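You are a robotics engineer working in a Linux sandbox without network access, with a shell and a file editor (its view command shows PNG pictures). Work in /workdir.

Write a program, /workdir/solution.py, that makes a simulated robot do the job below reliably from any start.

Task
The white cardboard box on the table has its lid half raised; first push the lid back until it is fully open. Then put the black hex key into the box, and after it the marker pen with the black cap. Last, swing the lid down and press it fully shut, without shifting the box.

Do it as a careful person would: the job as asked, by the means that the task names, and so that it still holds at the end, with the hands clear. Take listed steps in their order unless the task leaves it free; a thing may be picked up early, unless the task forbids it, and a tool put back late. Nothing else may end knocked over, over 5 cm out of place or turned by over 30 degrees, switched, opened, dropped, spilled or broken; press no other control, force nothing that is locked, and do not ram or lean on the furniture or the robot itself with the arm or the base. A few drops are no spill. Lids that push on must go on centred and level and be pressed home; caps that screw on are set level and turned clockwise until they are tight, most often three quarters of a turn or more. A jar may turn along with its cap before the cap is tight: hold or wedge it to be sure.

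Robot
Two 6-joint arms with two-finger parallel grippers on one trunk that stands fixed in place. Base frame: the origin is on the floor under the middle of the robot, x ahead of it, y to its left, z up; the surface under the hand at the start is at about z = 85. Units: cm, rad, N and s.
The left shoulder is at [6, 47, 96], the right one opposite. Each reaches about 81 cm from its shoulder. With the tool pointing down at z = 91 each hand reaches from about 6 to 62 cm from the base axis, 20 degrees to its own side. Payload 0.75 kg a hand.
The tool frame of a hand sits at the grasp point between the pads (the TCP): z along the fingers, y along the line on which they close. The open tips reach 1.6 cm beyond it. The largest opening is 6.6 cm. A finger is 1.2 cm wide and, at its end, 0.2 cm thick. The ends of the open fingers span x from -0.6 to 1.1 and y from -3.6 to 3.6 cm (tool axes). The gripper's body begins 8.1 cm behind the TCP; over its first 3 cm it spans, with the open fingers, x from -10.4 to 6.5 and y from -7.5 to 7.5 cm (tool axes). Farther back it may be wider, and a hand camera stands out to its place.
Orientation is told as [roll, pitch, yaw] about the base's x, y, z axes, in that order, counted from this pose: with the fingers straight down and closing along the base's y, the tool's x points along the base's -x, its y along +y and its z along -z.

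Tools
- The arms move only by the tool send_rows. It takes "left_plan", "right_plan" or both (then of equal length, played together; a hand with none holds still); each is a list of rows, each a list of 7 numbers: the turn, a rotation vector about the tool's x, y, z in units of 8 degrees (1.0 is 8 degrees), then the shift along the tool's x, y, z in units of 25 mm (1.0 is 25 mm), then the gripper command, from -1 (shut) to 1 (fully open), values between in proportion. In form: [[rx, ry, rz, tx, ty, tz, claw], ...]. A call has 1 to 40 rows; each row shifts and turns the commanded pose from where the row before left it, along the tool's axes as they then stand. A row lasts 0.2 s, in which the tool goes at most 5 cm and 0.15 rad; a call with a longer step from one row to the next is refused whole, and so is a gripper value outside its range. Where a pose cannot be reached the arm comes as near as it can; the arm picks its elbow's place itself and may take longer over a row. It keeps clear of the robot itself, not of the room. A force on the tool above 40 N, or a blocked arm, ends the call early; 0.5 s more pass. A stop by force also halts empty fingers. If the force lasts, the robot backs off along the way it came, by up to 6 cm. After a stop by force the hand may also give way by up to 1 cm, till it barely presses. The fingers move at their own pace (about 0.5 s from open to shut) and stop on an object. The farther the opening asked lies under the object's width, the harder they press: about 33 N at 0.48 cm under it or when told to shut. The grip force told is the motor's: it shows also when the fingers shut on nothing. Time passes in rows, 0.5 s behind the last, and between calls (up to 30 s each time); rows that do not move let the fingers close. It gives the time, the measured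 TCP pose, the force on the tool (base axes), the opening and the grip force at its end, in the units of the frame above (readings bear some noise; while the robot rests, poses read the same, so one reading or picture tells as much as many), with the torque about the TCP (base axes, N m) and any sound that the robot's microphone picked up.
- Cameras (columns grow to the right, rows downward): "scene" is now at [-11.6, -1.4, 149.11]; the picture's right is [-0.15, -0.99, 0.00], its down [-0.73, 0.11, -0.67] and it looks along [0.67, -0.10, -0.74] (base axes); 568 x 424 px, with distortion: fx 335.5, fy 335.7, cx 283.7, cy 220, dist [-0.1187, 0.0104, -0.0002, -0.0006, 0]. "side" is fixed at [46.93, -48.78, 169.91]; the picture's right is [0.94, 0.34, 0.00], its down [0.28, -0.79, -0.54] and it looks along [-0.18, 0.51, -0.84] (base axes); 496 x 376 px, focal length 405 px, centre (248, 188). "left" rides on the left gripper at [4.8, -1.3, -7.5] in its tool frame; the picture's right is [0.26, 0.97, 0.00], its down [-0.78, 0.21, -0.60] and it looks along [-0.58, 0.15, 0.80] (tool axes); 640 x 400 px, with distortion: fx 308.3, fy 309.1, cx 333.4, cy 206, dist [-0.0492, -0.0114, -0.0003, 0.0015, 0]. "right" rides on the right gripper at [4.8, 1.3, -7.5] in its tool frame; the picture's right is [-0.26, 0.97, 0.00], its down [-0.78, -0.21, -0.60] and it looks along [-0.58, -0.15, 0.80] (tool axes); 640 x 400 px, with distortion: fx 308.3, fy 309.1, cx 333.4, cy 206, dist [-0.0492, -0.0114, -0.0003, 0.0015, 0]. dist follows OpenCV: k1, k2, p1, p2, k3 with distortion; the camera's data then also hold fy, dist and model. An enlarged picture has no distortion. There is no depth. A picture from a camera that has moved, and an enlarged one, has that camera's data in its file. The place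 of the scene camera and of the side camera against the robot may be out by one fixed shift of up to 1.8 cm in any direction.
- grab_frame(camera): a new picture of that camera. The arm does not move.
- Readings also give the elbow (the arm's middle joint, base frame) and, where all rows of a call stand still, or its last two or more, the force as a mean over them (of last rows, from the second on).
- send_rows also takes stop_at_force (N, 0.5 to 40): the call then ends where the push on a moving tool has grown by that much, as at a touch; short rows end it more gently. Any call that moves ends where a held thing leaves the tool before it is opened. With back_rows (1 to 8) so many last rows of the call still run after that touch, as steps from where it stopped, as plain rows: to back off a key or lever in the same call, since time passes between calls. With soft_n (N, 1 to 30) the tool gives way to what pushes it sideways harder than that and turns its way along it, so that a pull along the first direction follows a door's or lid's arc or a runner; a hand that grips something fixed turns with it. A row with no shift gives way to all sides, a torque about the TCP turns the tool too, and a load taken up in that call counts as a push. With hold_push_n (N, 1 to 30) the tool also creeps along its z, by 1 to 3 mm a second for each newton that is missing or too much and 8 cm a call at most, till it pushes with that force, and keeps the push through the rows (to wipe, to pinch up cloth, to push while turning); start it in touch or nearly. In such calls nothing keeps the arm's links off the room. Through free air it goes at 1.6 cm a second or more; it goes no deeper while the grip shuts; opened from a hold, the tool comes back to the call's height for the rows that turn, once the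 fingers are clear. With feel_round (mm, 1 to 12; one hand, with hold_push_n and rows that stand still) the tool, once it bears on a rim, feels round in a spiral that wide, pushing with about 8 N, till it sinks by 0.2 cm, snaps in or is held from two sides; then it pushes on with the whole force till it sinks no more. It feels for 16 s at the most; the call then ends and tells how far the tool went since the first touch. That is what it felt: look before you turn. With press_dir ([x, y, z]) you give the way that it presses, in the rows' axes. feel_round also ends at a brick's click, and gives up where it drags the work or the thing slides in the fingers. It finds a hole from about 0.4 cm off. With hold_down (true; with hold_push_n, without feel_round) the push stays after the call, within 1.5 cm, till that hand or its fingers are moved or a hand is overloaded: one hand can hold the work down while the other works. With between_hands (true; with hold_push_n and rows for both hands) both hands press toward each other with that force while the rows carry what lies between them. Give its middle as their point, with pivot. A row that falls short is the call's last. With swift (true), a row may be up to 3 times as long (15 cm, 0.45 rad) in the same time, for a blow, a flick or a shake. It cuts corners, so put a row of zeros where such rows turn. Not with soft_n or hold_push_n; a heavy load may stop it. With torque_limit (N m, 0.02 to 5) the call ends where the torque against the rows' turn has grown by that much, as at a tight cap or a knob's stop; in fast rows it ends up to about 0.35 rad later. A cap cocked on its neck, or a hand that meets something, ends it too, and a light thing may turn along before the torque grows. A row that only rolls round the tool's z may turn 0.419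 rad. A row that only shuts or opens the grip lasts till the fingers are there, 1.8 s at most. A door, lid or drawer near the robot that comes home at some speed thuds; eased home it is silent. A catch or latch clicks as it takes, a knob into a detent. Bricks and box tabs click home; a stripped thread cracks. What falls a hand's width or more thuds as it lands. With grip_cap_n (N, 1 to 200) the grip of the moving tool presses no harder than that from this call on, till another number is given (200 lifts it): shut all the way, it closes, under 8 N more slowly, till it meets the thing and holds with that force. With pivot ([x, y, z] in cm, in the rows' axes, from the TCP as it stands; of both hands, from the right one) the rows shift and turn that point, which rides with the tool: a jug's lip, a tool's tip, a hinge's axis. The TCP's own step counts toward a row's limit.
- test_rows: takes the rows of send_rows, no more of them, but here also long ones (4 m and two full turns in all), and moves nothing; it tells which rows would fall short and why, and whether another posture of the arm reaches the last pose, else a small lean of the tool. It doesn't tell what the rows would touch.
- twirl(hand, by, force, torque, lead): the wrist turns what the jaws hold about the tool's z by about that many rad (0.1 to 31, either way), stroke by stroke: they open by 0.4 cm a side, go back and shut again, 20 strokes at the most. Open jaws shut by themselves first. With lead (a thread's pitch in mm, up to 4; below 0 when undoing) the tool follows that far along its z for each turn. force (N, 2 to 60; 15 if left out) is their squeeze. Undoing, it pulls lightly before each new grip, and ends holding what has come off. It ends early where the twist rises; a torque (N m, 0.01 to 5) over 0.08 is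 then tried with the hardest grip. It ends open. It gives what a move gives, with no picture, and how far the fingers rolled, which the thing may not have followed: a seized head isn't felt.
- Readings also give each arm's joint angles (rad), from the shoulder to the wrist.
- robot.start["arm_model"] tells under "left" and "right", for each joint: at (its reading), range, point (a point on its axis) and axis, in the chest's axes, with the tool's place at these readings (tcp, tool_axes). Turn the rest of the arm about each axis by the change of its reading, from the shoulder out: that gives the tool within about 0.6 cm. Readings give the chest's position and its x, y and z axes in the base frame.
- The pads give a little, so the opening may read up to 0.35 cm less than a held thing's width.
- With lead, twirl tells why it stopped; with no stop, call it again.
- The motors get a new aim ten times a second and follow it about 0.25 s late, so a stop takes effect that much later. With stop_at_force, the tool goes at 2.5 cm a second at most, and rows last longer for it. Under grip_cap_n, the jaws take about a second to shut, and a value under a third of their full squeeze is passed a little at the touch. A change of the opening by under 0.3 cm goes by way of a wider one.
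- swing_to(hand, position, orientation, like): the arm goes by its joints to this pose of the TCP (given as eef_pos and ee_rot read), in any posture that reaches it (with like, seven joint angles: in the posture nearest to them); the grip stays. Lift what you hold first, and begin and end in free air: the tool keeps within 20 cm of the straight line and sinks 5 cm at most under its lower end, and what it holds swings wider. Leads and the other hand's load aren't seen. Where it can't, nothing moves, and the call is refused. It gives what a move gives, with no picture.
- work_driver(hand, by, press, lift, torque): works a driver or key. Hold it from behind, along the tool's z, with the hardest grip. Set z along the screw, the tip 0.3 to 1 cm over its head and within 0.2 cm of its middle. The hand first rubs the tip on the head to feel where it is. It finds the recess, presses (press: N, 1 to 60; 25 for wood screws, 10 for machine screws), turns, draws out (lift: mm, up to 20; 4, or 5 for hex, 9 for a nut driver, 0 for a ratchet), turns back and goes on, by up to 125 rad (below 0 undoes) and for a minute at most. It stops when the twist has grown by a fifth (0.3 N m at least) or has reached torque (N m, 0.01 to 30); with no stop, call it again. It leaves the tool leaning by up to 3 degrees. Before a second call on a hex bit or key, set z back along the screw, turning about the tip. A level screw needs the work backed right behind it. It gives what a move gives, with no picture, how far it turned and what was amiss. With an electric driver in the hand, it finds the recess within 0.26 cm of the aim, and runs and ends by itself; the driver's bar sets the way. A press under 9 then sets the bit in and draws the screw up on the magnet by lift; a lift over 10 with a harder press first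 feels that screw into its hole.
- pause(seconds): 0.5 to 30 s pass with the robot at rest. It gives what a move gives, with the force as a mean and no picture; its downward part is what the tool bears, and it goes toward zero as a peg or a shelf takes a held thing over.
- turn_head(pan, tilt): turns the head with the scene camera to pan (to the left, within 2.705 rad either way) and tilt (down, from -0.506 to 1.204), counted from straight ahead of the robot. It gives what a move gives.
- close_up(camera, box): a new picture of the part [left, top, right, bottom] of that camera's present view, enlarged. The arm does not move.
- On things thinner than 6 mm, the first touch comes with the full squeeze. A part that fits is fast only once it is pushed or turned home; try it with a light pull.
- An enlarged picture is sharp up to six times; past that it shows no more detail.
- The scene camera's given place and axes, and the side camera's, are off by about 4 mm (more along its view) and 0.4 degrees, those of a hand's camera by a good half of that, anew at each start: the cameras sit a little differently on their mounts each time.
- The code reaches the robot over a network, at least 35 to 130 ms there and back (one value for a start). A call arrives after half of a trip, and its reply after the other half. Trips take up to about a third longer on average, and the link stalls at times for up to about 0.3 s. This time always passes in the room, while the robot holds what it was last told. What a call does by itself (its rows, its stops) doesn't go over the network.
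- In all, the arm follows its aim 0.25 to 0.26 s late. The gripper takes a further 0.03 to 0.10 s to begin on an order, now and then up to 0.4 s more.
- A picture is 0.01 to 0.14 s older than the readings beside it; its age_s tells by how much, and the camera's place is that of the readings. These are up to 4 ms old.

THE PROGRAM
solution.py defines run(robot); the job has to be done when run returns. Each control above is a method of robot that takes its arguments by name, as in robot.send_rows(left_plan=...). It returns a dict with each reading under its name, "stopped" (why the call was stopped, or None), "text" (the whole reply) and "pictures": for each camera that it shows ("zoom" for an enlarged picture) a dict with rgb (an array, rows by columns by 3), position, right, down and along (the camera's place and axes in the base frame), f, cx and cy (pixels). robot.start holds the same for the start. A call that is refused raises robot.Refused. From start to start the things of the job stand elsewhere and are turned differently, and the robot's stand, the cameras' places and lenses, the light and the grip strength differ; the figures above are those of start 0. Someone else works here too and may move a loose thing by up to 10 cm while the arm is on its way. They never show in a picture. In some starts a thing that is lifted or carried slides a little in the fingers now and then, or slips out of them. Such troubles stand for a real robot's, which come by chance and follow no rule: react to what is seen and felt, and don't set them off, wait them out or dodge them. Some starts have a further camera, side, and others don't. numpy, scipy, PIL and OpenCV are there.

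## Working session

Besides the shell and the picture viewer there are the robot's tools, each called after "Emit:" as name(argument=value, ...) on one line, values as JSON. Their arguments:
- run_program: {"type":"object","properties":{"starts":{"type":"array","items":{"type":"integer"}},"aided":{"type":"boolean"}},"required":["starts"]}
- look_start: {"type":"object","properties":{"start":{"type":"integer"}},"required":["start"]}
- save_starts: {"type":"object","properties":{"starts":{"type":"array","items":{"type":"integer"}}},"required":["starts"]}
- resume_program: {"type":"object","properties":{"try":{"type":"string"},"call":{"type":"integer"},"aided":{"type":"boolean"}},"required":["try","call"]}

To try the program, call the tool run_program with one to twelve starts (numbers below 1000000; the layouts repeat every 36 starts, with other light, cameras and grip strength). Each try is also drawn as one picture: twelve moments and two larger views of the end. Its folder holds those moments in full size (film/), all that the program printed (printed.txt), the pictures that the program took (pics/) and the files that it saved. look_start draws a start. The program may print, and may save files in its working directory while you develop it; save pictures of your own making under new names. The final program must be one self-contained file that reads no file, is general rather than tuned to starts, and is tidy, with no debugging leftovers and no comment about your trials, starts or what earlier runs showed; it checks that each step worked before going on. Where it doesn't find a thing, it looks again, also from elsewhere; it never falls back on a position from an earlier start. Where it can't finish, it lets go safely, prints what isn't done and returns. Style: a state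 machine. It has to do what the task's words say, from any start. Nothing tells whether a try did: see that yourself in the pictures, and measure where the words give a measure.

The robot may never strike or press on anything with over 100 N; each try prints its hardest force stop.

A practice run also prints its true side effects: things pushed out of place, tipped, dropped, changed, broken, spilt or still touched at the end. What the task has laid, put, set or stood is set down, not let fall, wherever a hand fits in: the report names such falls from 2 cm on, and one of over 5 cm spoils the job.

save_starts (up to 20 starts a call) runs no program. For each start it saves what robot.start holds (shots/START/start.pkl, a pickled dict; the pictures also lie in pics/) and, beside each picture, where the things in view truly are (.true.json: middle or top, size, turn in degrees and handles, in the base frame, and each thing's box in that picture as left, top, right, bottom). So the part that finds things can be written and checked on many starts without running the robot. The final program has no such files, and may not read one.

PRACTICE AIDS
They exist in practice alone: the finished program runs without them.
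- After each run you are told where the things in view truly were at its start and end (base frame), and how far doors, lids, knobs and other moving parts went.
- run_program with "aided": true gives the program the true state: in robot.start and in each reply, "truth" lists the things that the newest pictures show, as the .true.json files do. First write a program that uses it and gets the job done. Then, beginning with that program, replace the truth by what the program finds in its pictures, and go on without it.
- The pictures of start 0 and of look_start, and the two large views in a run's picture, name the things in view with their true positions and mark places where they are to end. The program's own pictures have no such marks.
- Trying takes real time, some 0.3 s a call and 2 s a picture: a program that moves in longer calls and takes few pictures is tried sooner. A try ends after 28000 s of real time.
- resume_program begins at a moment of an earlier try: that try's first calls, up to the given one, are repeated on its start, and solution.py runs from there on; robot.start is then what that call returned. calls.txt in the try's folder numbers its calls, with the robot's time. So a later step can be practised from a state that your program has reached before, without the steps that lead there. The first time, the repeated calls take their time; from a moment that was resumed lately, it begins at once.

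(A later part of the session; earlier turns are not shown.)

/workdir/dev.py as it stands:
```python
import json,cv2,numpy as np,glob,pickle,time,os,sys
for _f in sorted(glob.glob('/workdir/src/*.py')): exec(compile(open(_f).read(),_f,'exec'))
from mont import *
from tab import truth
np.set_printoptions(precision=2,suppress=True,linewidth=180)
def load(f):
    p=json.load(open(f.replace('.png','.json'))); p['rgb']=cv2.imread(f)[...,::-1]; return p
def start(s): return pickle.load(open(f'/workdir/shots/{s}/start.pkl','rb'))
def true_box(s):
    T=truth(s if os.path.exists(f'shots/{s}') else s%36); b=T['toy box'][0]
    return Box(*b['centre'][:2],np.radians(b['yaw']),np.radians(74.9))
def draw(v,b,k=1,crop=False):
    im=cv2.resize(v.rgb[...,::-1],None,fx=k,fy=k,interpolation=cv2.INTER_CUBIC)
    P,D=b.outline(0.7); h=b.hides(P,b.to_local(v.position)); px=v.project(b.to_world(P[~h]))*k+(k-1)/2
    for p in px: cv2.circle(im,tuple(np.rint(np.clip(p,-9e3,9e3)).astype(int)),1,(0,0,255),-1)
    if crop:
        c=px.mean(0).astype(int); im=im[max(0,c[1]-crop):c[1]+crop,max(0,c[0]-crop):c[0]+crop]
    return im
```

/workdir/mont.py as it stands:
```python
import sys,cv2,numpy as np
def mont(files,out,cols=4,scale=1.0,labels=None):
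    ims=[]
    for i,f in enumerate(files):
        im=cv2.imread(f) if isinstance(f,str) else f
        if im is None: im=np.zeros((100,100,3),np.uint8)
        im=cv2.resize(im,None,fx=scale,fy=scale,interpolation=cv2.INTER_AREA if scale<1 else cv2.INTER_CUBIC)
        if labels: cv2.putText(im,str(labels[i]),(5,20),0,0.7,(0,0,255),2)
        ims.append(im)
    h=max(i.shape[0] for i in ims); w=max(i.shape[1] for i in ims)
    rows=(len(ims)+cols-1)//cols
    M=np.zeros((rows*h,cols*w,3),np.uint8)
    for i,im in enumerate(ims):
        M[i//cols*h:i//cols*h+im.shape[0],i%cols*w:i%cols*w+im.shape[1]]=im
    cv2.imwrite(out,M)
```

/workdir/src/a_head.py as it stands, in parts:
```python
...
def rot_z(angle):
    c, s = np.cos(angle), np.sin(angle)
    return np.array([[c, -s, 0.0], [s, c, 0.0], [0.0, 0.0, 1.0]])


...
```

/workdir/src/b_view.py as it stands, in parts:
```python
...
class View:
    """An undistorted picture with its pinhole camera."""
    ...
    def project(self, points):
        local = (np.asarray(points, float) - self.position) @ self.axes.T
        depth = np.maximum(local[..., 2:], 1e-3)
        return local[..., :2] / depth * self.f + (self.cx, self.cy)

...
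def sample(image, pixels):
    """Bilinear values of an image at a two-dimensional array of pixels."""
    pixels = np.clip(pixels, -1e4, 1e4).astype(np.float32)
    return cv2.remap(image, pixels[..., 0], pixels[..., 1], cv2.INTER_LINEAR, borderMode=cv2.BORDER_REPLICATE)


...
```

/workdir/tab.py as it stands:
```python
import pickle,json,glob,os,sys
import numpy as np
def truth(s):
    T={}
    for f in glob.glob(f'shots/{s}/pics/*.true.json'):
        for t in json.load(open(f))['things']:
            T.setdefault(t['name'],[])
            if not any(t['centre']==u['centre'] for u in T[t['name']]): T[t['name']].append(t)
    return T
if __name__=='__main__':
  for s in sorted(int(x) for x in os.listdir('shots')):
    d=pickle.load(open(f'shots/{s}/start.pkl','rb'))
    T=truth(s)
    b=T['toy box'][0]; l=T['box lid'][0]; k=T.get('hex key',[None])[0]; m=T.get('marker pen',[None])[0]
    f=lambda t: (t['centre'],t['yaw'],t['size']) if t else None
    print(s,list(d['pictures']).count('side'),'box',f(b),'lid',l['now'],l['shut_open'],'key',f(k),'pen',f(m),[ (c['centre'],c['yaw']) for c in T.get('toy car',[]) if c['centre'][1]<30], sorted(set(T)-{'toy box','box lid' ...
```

```bash
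cd /workdir && python -c "
from mont import *
import glob
fs=[glob.glob(f'shots/{s}/pics/*scene.png')[0] for s in range(12)]
mont(fs,'v/a.png',3,1.0,list(range(12)))
"; ls shots/0/pics runs/009_start0 runs/009_start0/pics; python tab.py | cut -c1-200 | head -37
```

```text
runs/009_start0:
calls.txt
film
film.png
log.pkl
out.txt
pics
printed.txt
solution.py

runs/009_start0/pics:
000_left.json
000_left.png
000_right.json
000_right.png
000_scene.json
000_scene.png
000_side.json
000_side.png
004_scene.json
004_scene.png
030_zoom.json
030_zoom.png
046_zoom.json
046_zoom.png
056_zoom.json
056_zoom.png
071_zoom.json
071_zoom.png
072_left.json
072_left.png
073_scene.json
073_scene.png
097_zoom.json
097_zoom.png
215_zoom.json
215_zoom.png
223_zoom.json
223_zoom.png
239_zoom.json
239_zoom.png

shots/0/pics:
000_left.json
000_left.png
000_left.true.json
000_right.json
000_right.png
000_right.true.json
000_scene.json
000_scene.png
000_scene.true.json
000_side.json
000_side.png
000_side.true.json
0 1 box ([43.9, 7.6, 89.3], -108.0, [19.5, 11.2, 8.6]) lid 74.9 [0.0, 150.0] key ([40.9, -12.8, 85.2], -81.0, [9.5, 3.6, 0.5]) pen ([36.3, -25.8, 85.9], -60.0, [13.5, 2.0, 1.8]) [([53.7, -20.8, 91.5],
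1 1 box ([52.4, 13.0, 89.3], 0.0, [19.5, 11.2, 8.6]) lid 74.9 [0.0, 150.0] key ([43.7, 2.4, 85.2], -157.0, [9.5, 3.6, 0.5]) pen ([41.2, -25.0, 85.9], -20.0, [13.5, 2.0, 1.8]) [] ['bonnet screw', 'cord
2 1 box ([52.1, 17.8, 89.3], -152.0, [19.5, 11.2, 8.6]) lid 74.9 [0.0, 150.0] key ([59.6, -7.7, 85.2], -152.0, [9.5, 3.6, 0.5]) pen ([57.1, -23.0, 85.9], -82.0, [13.5, 2.0, 1.8]) [] []
3 1 box ([42.9, 9.4, 89.3], 131.0, [19.5, 11.2, 8.6]) lid 74.9 [0.0, 150.0] key ([35.8, -21.9, 85.2], 60.0, [9.5, 3.6, 0.5]) pen ([40.7, -34.6, 85.9], 161.0, [13.5, 2.0, 1.8]) [([58.7, -20.8, 91.5], -
4 1 box ([47.9, 5.5, 89.3], -36.0, [19.5, 11.2, 8.6]) lid 74.9 [0.0, 150.0] key ([45.8, -14.8, 85.2], -144.0, [9.5, 3.6, 0.5]) pen ([40.4, -33.5, 85.9], -130.0, [13.5, 2.0, 1.8]) [] ['bonnet screw']
5 1 box ([54.4, 19.0, 89.3], 156.0, [19.5, 11.2, 8.6]) lid 74.9 [0.0, 150.0] key ([49.1, -7.9, 85.2], -14.0, [9.5, 3.6, 0.5]) pen ([49.8, -27.8, 85.9], -178.0, [13.5, 2.0, 1.8]) [] []
6 1 box ([41.3, 6.2, 89.3], -92.0, [19.5, 11.2, 8.6]) lid 74.9 [0.0, 150.0] key ([54.9, -5.9, 85.2], 166.0, [9.5, 3.6, 0.5]) pen ([46.6, -32.7, 85.9], 93.0, [13.5, 2.0, 1.8]) [] []
7 1 box ([43.0, 13.7, 89.3], -172.0, [19.5, 11.2, 8.6]) lid 74.9 [0.0, 150.0] key ([44.0, -4.1, 85.2], 82.0, [9.5, 3.6, 0.5]) pen ([36.7, -33.5, 85.9], 83.0, [13.5, 2.0, 1.8]) [] ['bonnet screw', 'roo
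8 1 box ([51.3, 6.4, 89.3], 75.0, [19.5, 11.2, 8.6]) lid 74.9 [0.0, 150.0] key ([52.8, -29.9, 85.2], 91.0, [9.5, 3.6, 0.5]) pen ([48.5, -45.0, 85.9], -139.0, [13.5, 2.0, 1.8]) [] ['bonnet screw']
9 1 box ([47.1, 11.4, 89.3], -107.0, [19.5, 11.2, 8.6]) lid 74.9 [0.0, 150.0] key ([32.8, -7.3, 85.2], -89.0, [9.5, 3.6, 0.5]) pen ([34.6, -23.0, 85.9], 44.0, [13.5, 2.0, 1.8]) [([58.7, -15.8, 91.5], 
10 1 box ([53.3, 2.2, 89.3], 149.0, [19.5, 11.2, 8.6]) lid 74.9 [0.0, 150.0] key ([44.6, -14.4, 85.2], 149.0, [9.5, 3.6, 0.5]) pen ([41.3, -29.7, 85.9], 81.0, [13.5, 2.0, 1.8]) [([63.7, -20.8, 91.5], 
11 1 box ([54.9, 10.0, 89.3], 151.0, [19.5, 11.2, 8.6]) lid 74.9 [0.0, 150.0] key ([51.9, -28.1, 85.2], 1.0, [9.5, 3.6, 0.5]) pen ([49.1, -33.6, 85.9], -172.0, [13.5, 2.0, 1.8]) [] []
12 1 box ([52.3, 8.2, 89.3], 86.0, [19.5, 11.2, 8.6]) lid 74.9 [0.0, 150.0] key ([54.2, -6.9, 85.2], 7.0, [9.5, 3.6, 0.5]) pen ([54.0, -25.9, 85.9], 14.0, [13.5, 2.0, 1.8]) [] []
13 1 box ([40.3, 9.2, 89.3], -160.0, [19.5, 11.2, 8.6]) lid 74.9 [0.0, 150.0] key ([45.3, -27.5, 85.2], -123.0, [9.5, 3.6, 0.5]) pen ([34.6, -52.9, 85.9], 119.0, [13.5, 2.0, 1.8]) [] ['bonnet screw', 
14 1 box ([44.7, 14.2, 89.3], 49.0, [19.5, 11.2, 8.6]) lid 74.9 [0.0, 150.0] key ([44.1, -7.4, 85.2], 138.0, [9.5, 3.6, 0.5]) pen ([38.6, -28.2, 85.9], -66.0, [13.5, 2.0, 1.8]) [] ['cordless screwdriv
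15 1 box ([50.4, 7.2, 89.3], -137.0, [19.5, 11.2, 8.6]) lid 74.9 [0.0, 150.0] key ([41.4, -20.6, 85.2], -109.0, [9.5, 3.6, 0.5]) pen ([48.7, -49.1, 85.9], -127.0, [13.5, 2.0, 1.8]) [] ['bonnet screw']
16 1 box ([48.6, -4.3, 89.3], 26.0, [19.5, 11.2, 8.6]) lid 74.9 [0.0, 150.0] key ([45.0, -20.5, 85.2], 109.0, [9.5, 3.6, 0.5]) pen ([40.3, -41.4, 85.9], 175.0, [13.5, 2.0, 1.8]) [([58.7, -25.8, 91.5],
17 1 box ([46.3, 8.1, 89.3], -153.0, [19.5, 11.2, 8.6]) lid 74.9 [0.0, 150.0] key ([38.0, -6.9, 85.2], 7.0, [9.5, 3.6, 0.5]) pen ([43.1, -29.5, 85.9], -136.0, [13.5, 2.0, 1.8]) [] []
18 1 box ([48.3, -1.8, 89.3], -8.0, [19.5, 11.2, 8.6]) lid 74.9 [0.0, 150.0] key ([47.1, -21.9, 85.2], 178.0, [9.5, 3.6, 0.5]) pen ([39.6, -38.6, 85.9], -128.0, [13.5, 2.0, 1.8]) [([58.7, -25.8, 91.5]
19 1 box ([49.7, 2.8, 89.3], 7.0, [19.5, 11.2, 8.6]) lid 74.9 [0.0, 150.0] key ([47.0, -18.6, 85.2], -125.0, [9.5, 3.6, 0.5]) pen ([46.0, -35.7, 85.9], 33.0, [13.5, 2.0, 1.8]) [([63.7, -20.8, 91.5], -
20 1 box ([47.9, 4.1, 89.3], -165.0, [19.5, 11.2, 8.6]) lid 74.9 [0.0, 150.0] key ([52.8, -18.6, 85.2], 161.0, [9.5, 3.6, 0.5]) pen ([54.0, -33.2, 85.9], -166.0, [13.5, 2.0, 1.8]) [([63.7, -20.8, 91.5
21 1 box ([45.7, 4.9, 89.3], 36.0, [19.5, 11.2, 8.6]) lid 74.9 [0.0, 150.0] key ([40.7, -21.0, 85.2], -73.0, [9.5, 3.6, 0.5]) pen ([47.5, -31.0, 85.9], 161.0, [13.5, 2.0, 1.8]) [([58.7, -20.8, 91.5], 
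22 1 box ([48.9, 1.0, 89.3], -70.0, [19.5, 11.2, 8.6]) lid 74.9 [0.0, 150.0] key ([39.7, -21.5, 85.2], -68.0, [9.5, 3.6, 0.5]) pen ([50.6, -36.3, 85.9], 91.0, [13.5, 2.0, 1.8]) [] []
23 1 box ([50.3, 10.9, 89.3], 26.0, [19.5, 11.2, 8.6]) lid 74.9 [0.0, 150.0] key ([44.1, -6.8, 85.2], 147.0, [9.5, 3.6, 0.5]) pen ([50.1, -20.9, 85.9], -10.0, [13.5, 2.0, 1.8]) [([63.7, -15.8, 91.5], 
24 1 box ([34.2, 24.7, 89.3], 46.0, [19.5, 11.2, 8.6]) lid 74.9 [0.0, 150.0] key ([42.2, -11.6, 85.2], 10.0, [9.5, 3.6, 0.5]) pen ([27.1, -29.9, 85.9], -107.0, [13.5, 2.0, 1.8]) [] ['cordless screwdri
25 1 box ([47.1, 15.0, 89.3], -17.0, [19.5, 11.2, 8.6]) lid 74.9 [0.0, 150.0] key ([51.5, -24.1, 85.2], -168.0, [9.5, 3.6, 0.5]) pen ([52.8, -32.4, 85.9], -11.0, [13.5, 2.0, 1.8]) [] []
26 1 box ([41.2, 19.2, 89.3], -30.0, [19.5, 11.2, 8.6]) lid 74.9 [0.0, 150.0] key ([38.9, 0.1, 85.2], -65.0, [9.5, 3.6, 0.5]) pen ([37.8, -31.2, 85.9], 179.0, [13.5, 2.0, 1.8]) [] ['cordless screwdriv
27 1 box ([48.6, 10.4, 89.3], 62.0, [19.5, 11.2, 8.6]) lid 74.9 [0.0, 150.0] key ([42.2, -20.1, 85.2], 93.0, [9.5, 3.6, 0.5]) pen ([46.0, -33.1, 85.9], -98.0, [13.5, 2.0, 1.8]) [] ['bonnet screw']
28 1 box ([45.3, 8.8, 89.3], 55.0, [19.5, 11.2, 8.6]) lid 74.9 [0.0, 150.0] key ([46.0, -16.3, 85.2], -44.0, [9.5, 3.6, 0.5]) pen ([34.2, -37.0, 85.9], 55.0, [13.5, 2.0, 1.8]) [([58.7, -15.8, 91.5], -
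29 1 box ([47.7, 17.6, 89.3], 166.0, [19.5, 11.2, 8.6]) lid 74.9 [0.0, 150.0] key ([48.8, -10.4, 85.2], 38.0, [9.5, 3.6, 0.5]) pen ([37.8, -18.2, 85.9], -86.0, [13.5, 2.0, 1.8]) [] ['bonnet screw']
30 1 box ([41.8, 12.0, 89.3], -95.0, [19.5, 11.2, 8.6]) lid 74.9 [0.0, 150.0] key ([34.2, -7.2, 85.2], 130.0, [9.5, 3.6, 0.5]) pen ([38.9, -24.4, 85.9], 65.0, [13.5, 2.0, 1.8]) [] ['cordless screwdriv
31 1 box ([50.9, -3.5, 89.3], 79.0, [19.5, 11.2, 8.6]) lid 74.9 [0.0, 150.0] key ([44.8, -21.0, 85.2], 100.0, [9.5, 3.6, 0.5]) pen ([40.1, -34.0, 85.9], -60.0, [13.5, 2.0, 1.8]) [] []
32 1 box ([44.3, 0.9, 89.3], -68.0, [19.5, 11.2, 8.6]) lid 74.9 [0.0, 150.0] key ([33.3, -16.2, 85.2], 180.0, [9.5, 3.6, 0.5]) pen ([35.4, -27.6, 85.9], 84.0, [13.5, 2.0, 1.8]) [([58.7, -20.8, 91.5], 
33 1 box ([51.1, 9.2, 89.3], -39.0, [19.5, 11.2, 8.6]) lid 74.9 [0.0, 150.0] key ([49.9, -8.8, 85.2], 88.0, [9.5, 3.6, 0.5]) pen ([53.0, -34.4, 85.9], 105.0, [13.5, 2.0, 1.8]) [] []
34 1 box ([49.6, 5.7, 89.3], 12.0, [19.5, 11.2, 8.6]) lid 74.9 [0.0, 150.0] key ([39.0, -8.3, 85.2], -120.0, [9.5, 3.6, 0.5]) pen ([41.2, -21.9, 85.9], 163.0, [13.5, 2.0, 1.8]) [] []
35 1 box ([31.5, 25.4, 89.3], 109.0, [19.5, 11.2, 8.6]) lid 74.9 [0.0, 150.0] key ([40.5, 3.8, 85.2], 3.0, [9.5, 3.6, 0.5]) pen ([34.4, -26.9, 85.9], 92.0, [13.5, 2.0, 1.8]) [] ['cordless screwdriver'
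36 1 box ([43.9, 7.6, 89.3], -108.0, [19.5, 11.2, 8.6]) lid 74.9 [0.0, 150.0] key ([40.9, -12.8, 85.2], -81.0, [9.5, 3.6, 0.5]) pen ([36.3, -25.8, 85.9], -60.0, [13.5, 2.0, 1.8]) [([53.7, -20.8, 91.5]
```

View /workdir/v/a.png

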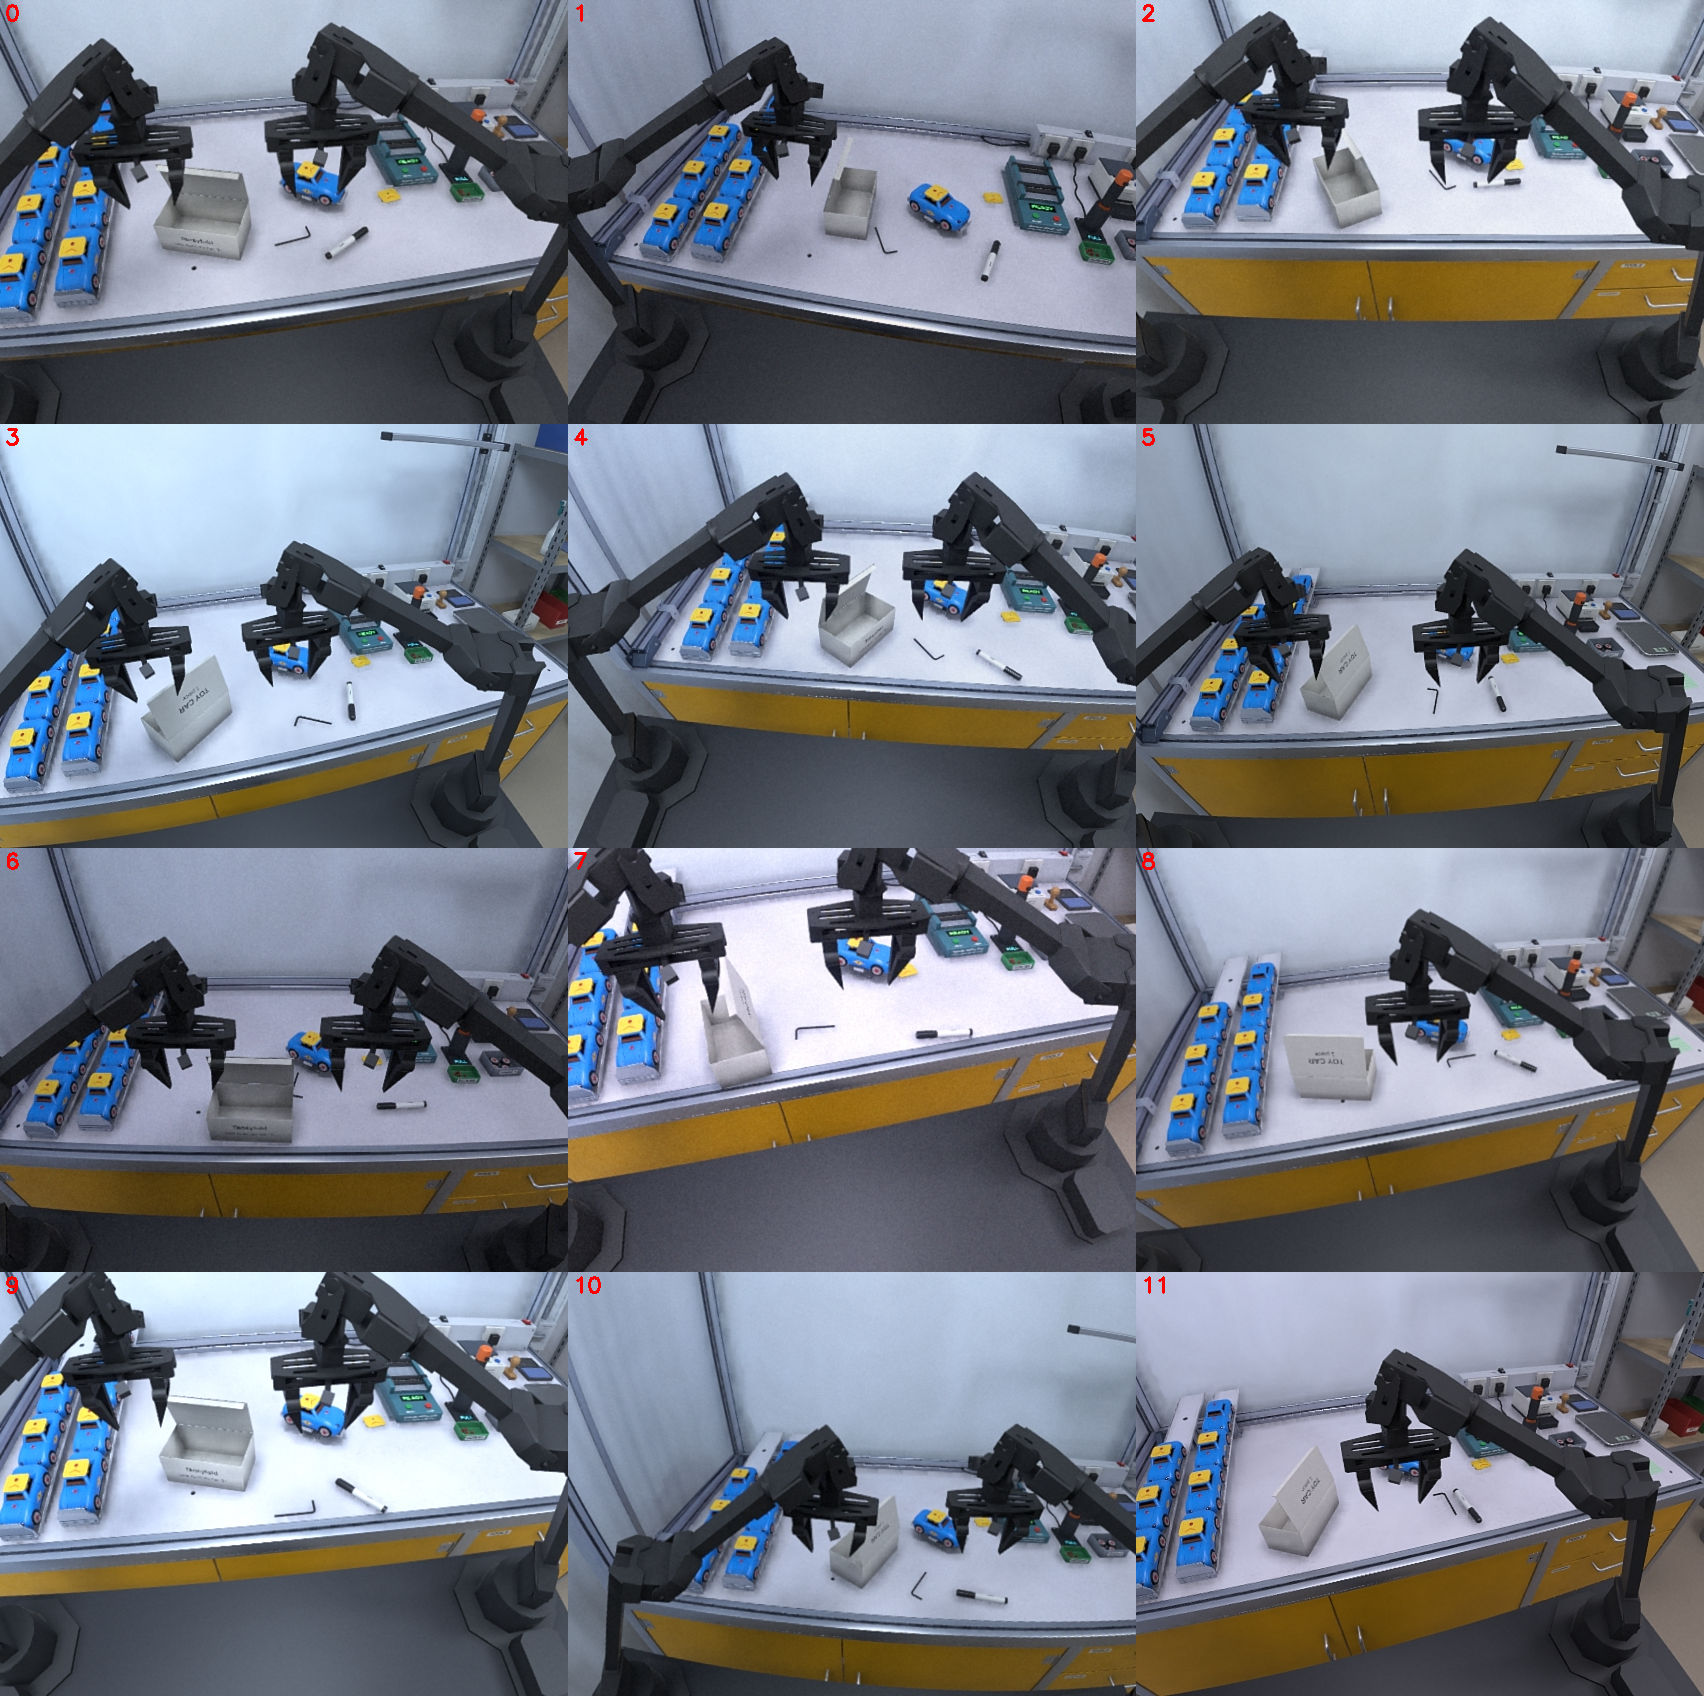

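```bash
cd /workdir && python -c "
from mont import *
p='runs/009_start0/pics/'
mont([p+'030_zoom.png',p+'056_zoom.png',p+'072_left.png',p+'073_scene.png',p+'004_scene.png',p+'000_left.png'],'v/a.png',3,1.0)
"; python -c "
import json
print(json.dumps(json.load(open('shots/0/pics/000_scene.true.json')))[:3500])"; python - <<'E'
import pickle
d=pickle.load(open('/workdir/shots/0/start.pkl','rb'))
print(d['arm_model']['left']); print(d.keys())
E
```

```text
{"time_s": 0.0, "things": [{"name": "box lid", "centre": [47.6, 6.4, 99.7], "handles": [[46.5, 6.7, 104.4]], "moves": "turns", "axis": [0.31, 0.95, 0.0], "pivot": [49.2, 5.8, 93.7], "now": 74.9, "shut_open": [0.0, 150.0], "box": [154, 162, 249, 201]}, {"name": "hex key", "centre": [40.9, -12.8, 85.2], "size": [9.5, 3.6, 0.5], "yaw": -81.0, "tilt": 0, "foot_top_z": [85.0, 85.5], "handles": [[39.3, -12.1, 85.2]], "box": [275, 226, 311, 246]}, {"name": "toy box", "centre": [43.9, 7.6, 89.3], "size": [19.5, 11.2, 8.6], "yaw": -108.0, "tilt": 0, "foot_top_z": [85.0, 93.6], "box": [153, 193, 251, 260]}, {"name": "marker pen", "centre": [36.3, -25.8, 85.9], "size": [13.5, 2.0, 1.8], "yaw": -60.0, "tilt": 0, "foot_top_z": [85.0, 86.8], "box": [325, 226, 369, 259]}, {"name": "car roof", "centre": [38.2, 36.1, 93.3], "size": [5.7, 4.5, 0.7], "yaw": -90.0, "tilt": 9, "foot_top_z": [92.6, 94.0], "box": [59, 236, 87, 258]}, {"name": "front left wheel", "centre": [32.3, 32.5, 87.8], "moves": "turns", "axis": [-0.01, -1.0, 0.0], "pivot": [32.3, 32.5, 87.8], "now": 0.1, "shut_open": [0.0, 360.0], "box": [91, 274, 99, 290]}, {"name": "front right wheel", "centre": [47.9, -22.7, 89.7], "moves": "turns", "axis": [0.82, -0.57, 0.0], "pivot": [47.9, -22.7, 89.7], "now": 0.0, "shut_open": [0.0, 360.0], "box": [319, 195, 332, 206]}, {"name":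 "car roof", "centre": [54.7, -19.4, 94.1], "size": [5.7, 4.5, 0.7], "yaw": -35.0, "tilt": 0, "foot_top_z": [93.8, 94.5], "box": [297, 161, 320, 179]}, {"name": "rear left wheel", "centre": [42.2, 32.4, 89.4], "moves": "turns", "axis": [-0.01, -1.0, 0.0], "pivot": [42.2, 32.4, 89.4], "now": 0.1, "shut_open": [0.0, 360.0], "box": [98, 236, 105, 249]}, {"name": "toy car", "centre": [36.9, 36.1, 90.4], "size": [8.4, 16.4, 5.4], "yaw": -90.0, "tilt": 9, "foot_top_z": [86.4, 94.4], "box": [54, 227, 104, 295]}, {"name": "rear right wheel", "centre": [53.6, -14.5, 89.7], "moves": "turns", "axis": [0.82, -0.57, 0.0], "pivot": [53.6, -14.5, 89.7], "now": 0.0, "shut_open": [0.0, 360.0], "box": [284, 184, 292, 194]}, {"name": "toy car", "centre": [53.7, -20.8, 91.5], "size": [8.4, 16.4, 5.4], "yaw": -35.0, "tilt": 0, "foot_top_z": [88.7, 94.2], "box": [282, 162, 346, 204]}, {"name": "front left wheel", "centre": [48.5, 32.5, 90.5], "moves": "turns", "axis": [-0.01, -1.0, 0.0], "pivot": [48.5, 32.5, 90.5], "now": 0.3, "shut_open": [0.0, 360.0], "box": [102, 213, 108, 227]}, {"name": "front left wheel", "centre": [53.9, -26.9, 89.7], "moves": "turns", "axis": [0.82, -0.57, 0.0], "pivot": [53.9, -26.9, 89.7], "now": 0.0, "shut_open": [0.0, 360.0]}, {"name": "car roof", "centre": [54.3, 36.1, 95.9], "size": [5.7, 4.5, 0.7], "yaw": -90.0, "tilt": 9, "foot_top_z": [95.2, 96.6], "box": [72, 180, 97, 197]}, {"name": "toy car", "centre": [53.0, 36.1, 93.0], "size": [8.4, 16.4, 5.4], "yaw": -90.0, "tilt": 9, "foot_top_z": [89.0, 97.0], "box": [69, 174, 110, 231]}]}
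{'at': [1.04563, 0.29723, 0.0, 0.85992, -0.00087, 1.99631, 1.04441], 'range': [[-3.05433, 3.05433], [-1.81514, 1.22173], [0.0, 0.0], [0.03491, 3.10669], [-3.05433, 3.05433], [-1.8326, 2.19911], [-3.05433, 3.05433]], 'point': [[6.0, 47.0, -4.81], [6.0, 47.0, 0.0], [6.0, 47.0, 0.0], [13.26, 34.47, 26.94], [22.44, 18.62, 34.98], [27.03, 10.7, 39.0], [26.97, 10.81, 28.53]], 'axis': [[0.0, 0.0, -1.0], [0.8653, 0.5013, 0.0], [0.0, 0.0, 0.0], [0.8653, 0.5013, 0.0], [-0.459, 0.7923, -0.402], [0.8651, 0.5016, 0.0008], [0.0052, -0.0106, 0.9999]], 'slides': [False, False, False, False, False, False, False], 'tcp': [26.93, 10.91, 19.03], 'tool_axes': [[-1.0, 0.0001, 0.0044], [0.0002, 0.9999, 0.0106], [-0.0044, 0.0106, -0.9999]]}
dict_keys(['stopped', 'text', 'time_s', 'left_eef_pos', 'left_ee_rot', 'left_contact_force', 'left_moment', 'left_opening', 'left_gripper_force', 'left_joint angles', 'left_elbow', 'right_eef_pos', 'right_ee_rot', 'right_contact_force', 'right_moment', 'right_opening', 'right_gripper_force', 'right_joint angles', 'right_elbow', 'chest position', 'chest axes', 'head pan, tilt', 'pictures', 'arm_model'])
```

View /workdir/v/a.png

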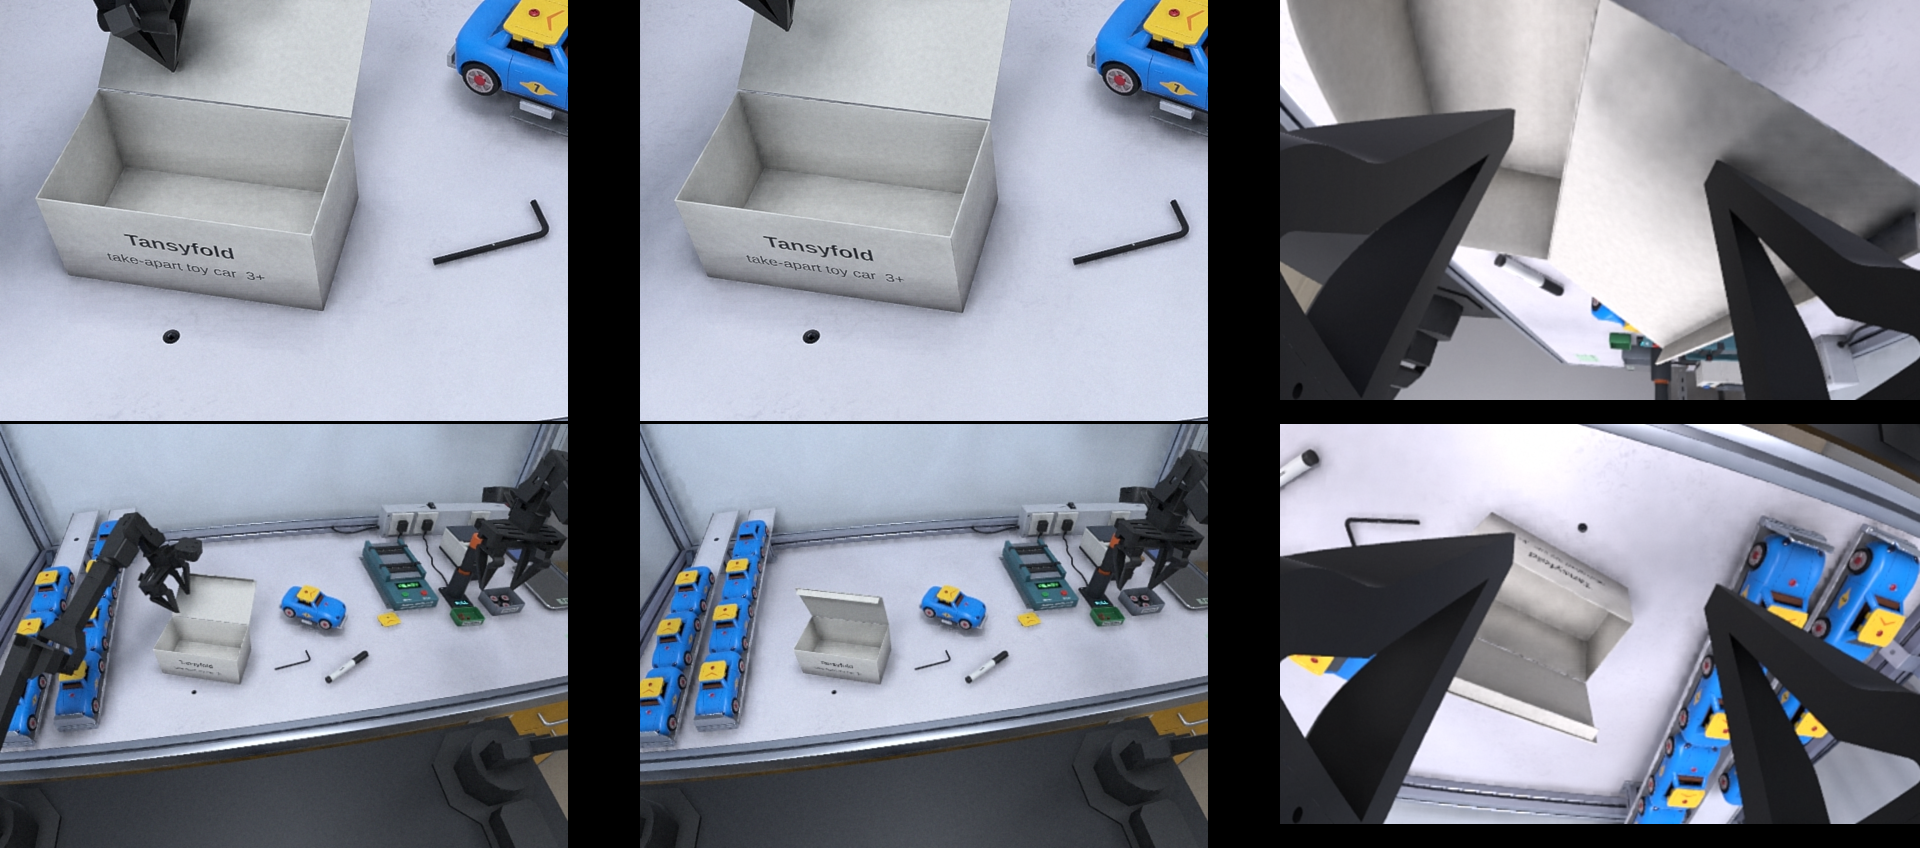

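```bash
cd /workdir && cat > t9.py <<'E'
from dev import *
out=[]
def rect(v,c,yaw,z,half=(9,4),k=30):
    a,b=np.meshgrid(np.arange(-half[0],half[0],1/k),np.arange(half[1],-half[1],-1/k))
    P=np.stack([a,b,0*a],-1)@rot_z(yaw).T+(c[0],c[1],z)
    im=sample(v.rgb,v.project(P))[...,::-1].copy()
    for x in range(0,im.shape[1],k): im[:6,x]=(0,0,255)
    for y in range(0,im.shape[0],k): im[y,:6]=(0,0,255)
    return im
lab=[]
for s in range(36):
  for cam in ('right',):
    f=f'shots/{s}/pics/000_{cam}.png'; v=View(load(f))
    for t in json.load(open(f.replace('.png','.true.json')))['things']:
        if t['name']=='marker pen' and 'box' in t:
            im=rect(v,t['centre'],np.radians(t['yaw']),85.9)
            if (im.max(2)<60).mean()<0.09 and len(out)<6: out.append(im); lab.append(s)
v=View(load('runs/009_start0/pics/030_zoom.png')); out.append(rect(v,(40.9,-12.8),np.radians(-81),85.25)); lab.append('z')
for s in range(36):
    f=f'shots/{s}/pics/000_right.png'; v=View(load(f))
    for t in json.load(open(f.replace('.png','.true.json')))['things']:
        if t['name']=='hex key' and 'box' in t:
            im=rect(v,t['centre'],np.radians(t['yaw']),85.25)
            if (im.max(2)<60).mean()<0.06 and len(out)<12: out.append(im); lab.append(s)
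mont(out,'v/a.png',3,1,lab)
for s in range(36):
    T=truth(s)
    for n in ('cordless screwdriver','bonnet screw','roof'):
        for k in T:
            if k.startswith(n) and (n!='bonnet screw' or s<5): print(s,k,T[k][0]['centre'],T[k][0].get('foot_top_z'),'pen',T['marker pen'][0]['centre'])
E
python t9.py
```

```text
1 cordless screwdriver [58.5, -56.5, 97.5] [88.6, 106.3] pen [41.2, -25.0, 85.9]
1 bonnet screw [33.5, 46.2, 90.7] [90.1, 91.3] pen [41.2, -25.0, 85.9]
1 roof screw [38.8, 46.1, 93.5] [92.9, 94.0] pen [41.2, -25.0, 85.9]
3 bonnet screw [38.5, 36.2, 90.7] [90.1, 91.3] pen [40.7, -34.6, 85.9]
4 bonnet screw [43.5, 36.2, 90.7] [90.1, 91.3] pen [40.4, -33.5, 85.9]
7 roof screw [65.1, -18.8, 94.2] [93.7, 94.7] pen [36.7, -33.5, 85.9]
10 roof screw [65.1, -18.8, 94.2] [93.7, 94.7] pen [41.3, -29.7, 85.9]
13 roof screw [41.0, 49.9, 93.5] [92.9, 94.0] pen [34.6, -52.9, 85.9]
14 cordless screwdriver [68.5, -61.5, 97.5] [88.6, 106.3] pen [38.6, -28.2, 85.9]
16 roof screw [60.1, -23.8, 94.2] [93.7, 94.7] pen [40.3, -41.4, 85.9]
24 cordless screwdriver [58.5, -56.5, 97.5] [88.6, 106.3] pen [27.1, -29.9, 85.9]
26 cordless screwdriver [58.5, -56.5, 97.5] [88.6, 106.3] pen [37.8, -31.2, 85.9]
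30 cordless screwdriver [58.5, -56.5, 97.5] [88.6, 106.3] pen [38.9, -24.4, 85.9]
32 roof screw [60.1, -18.8, 94.2] [93.7, 94.7] pen [35.4, -27.6, 85.9]
35 cordless screwdriver [58.5, -46.5, 97.5] [88.6, 106.3] pen [34.4, -26.9, 85.9]
```

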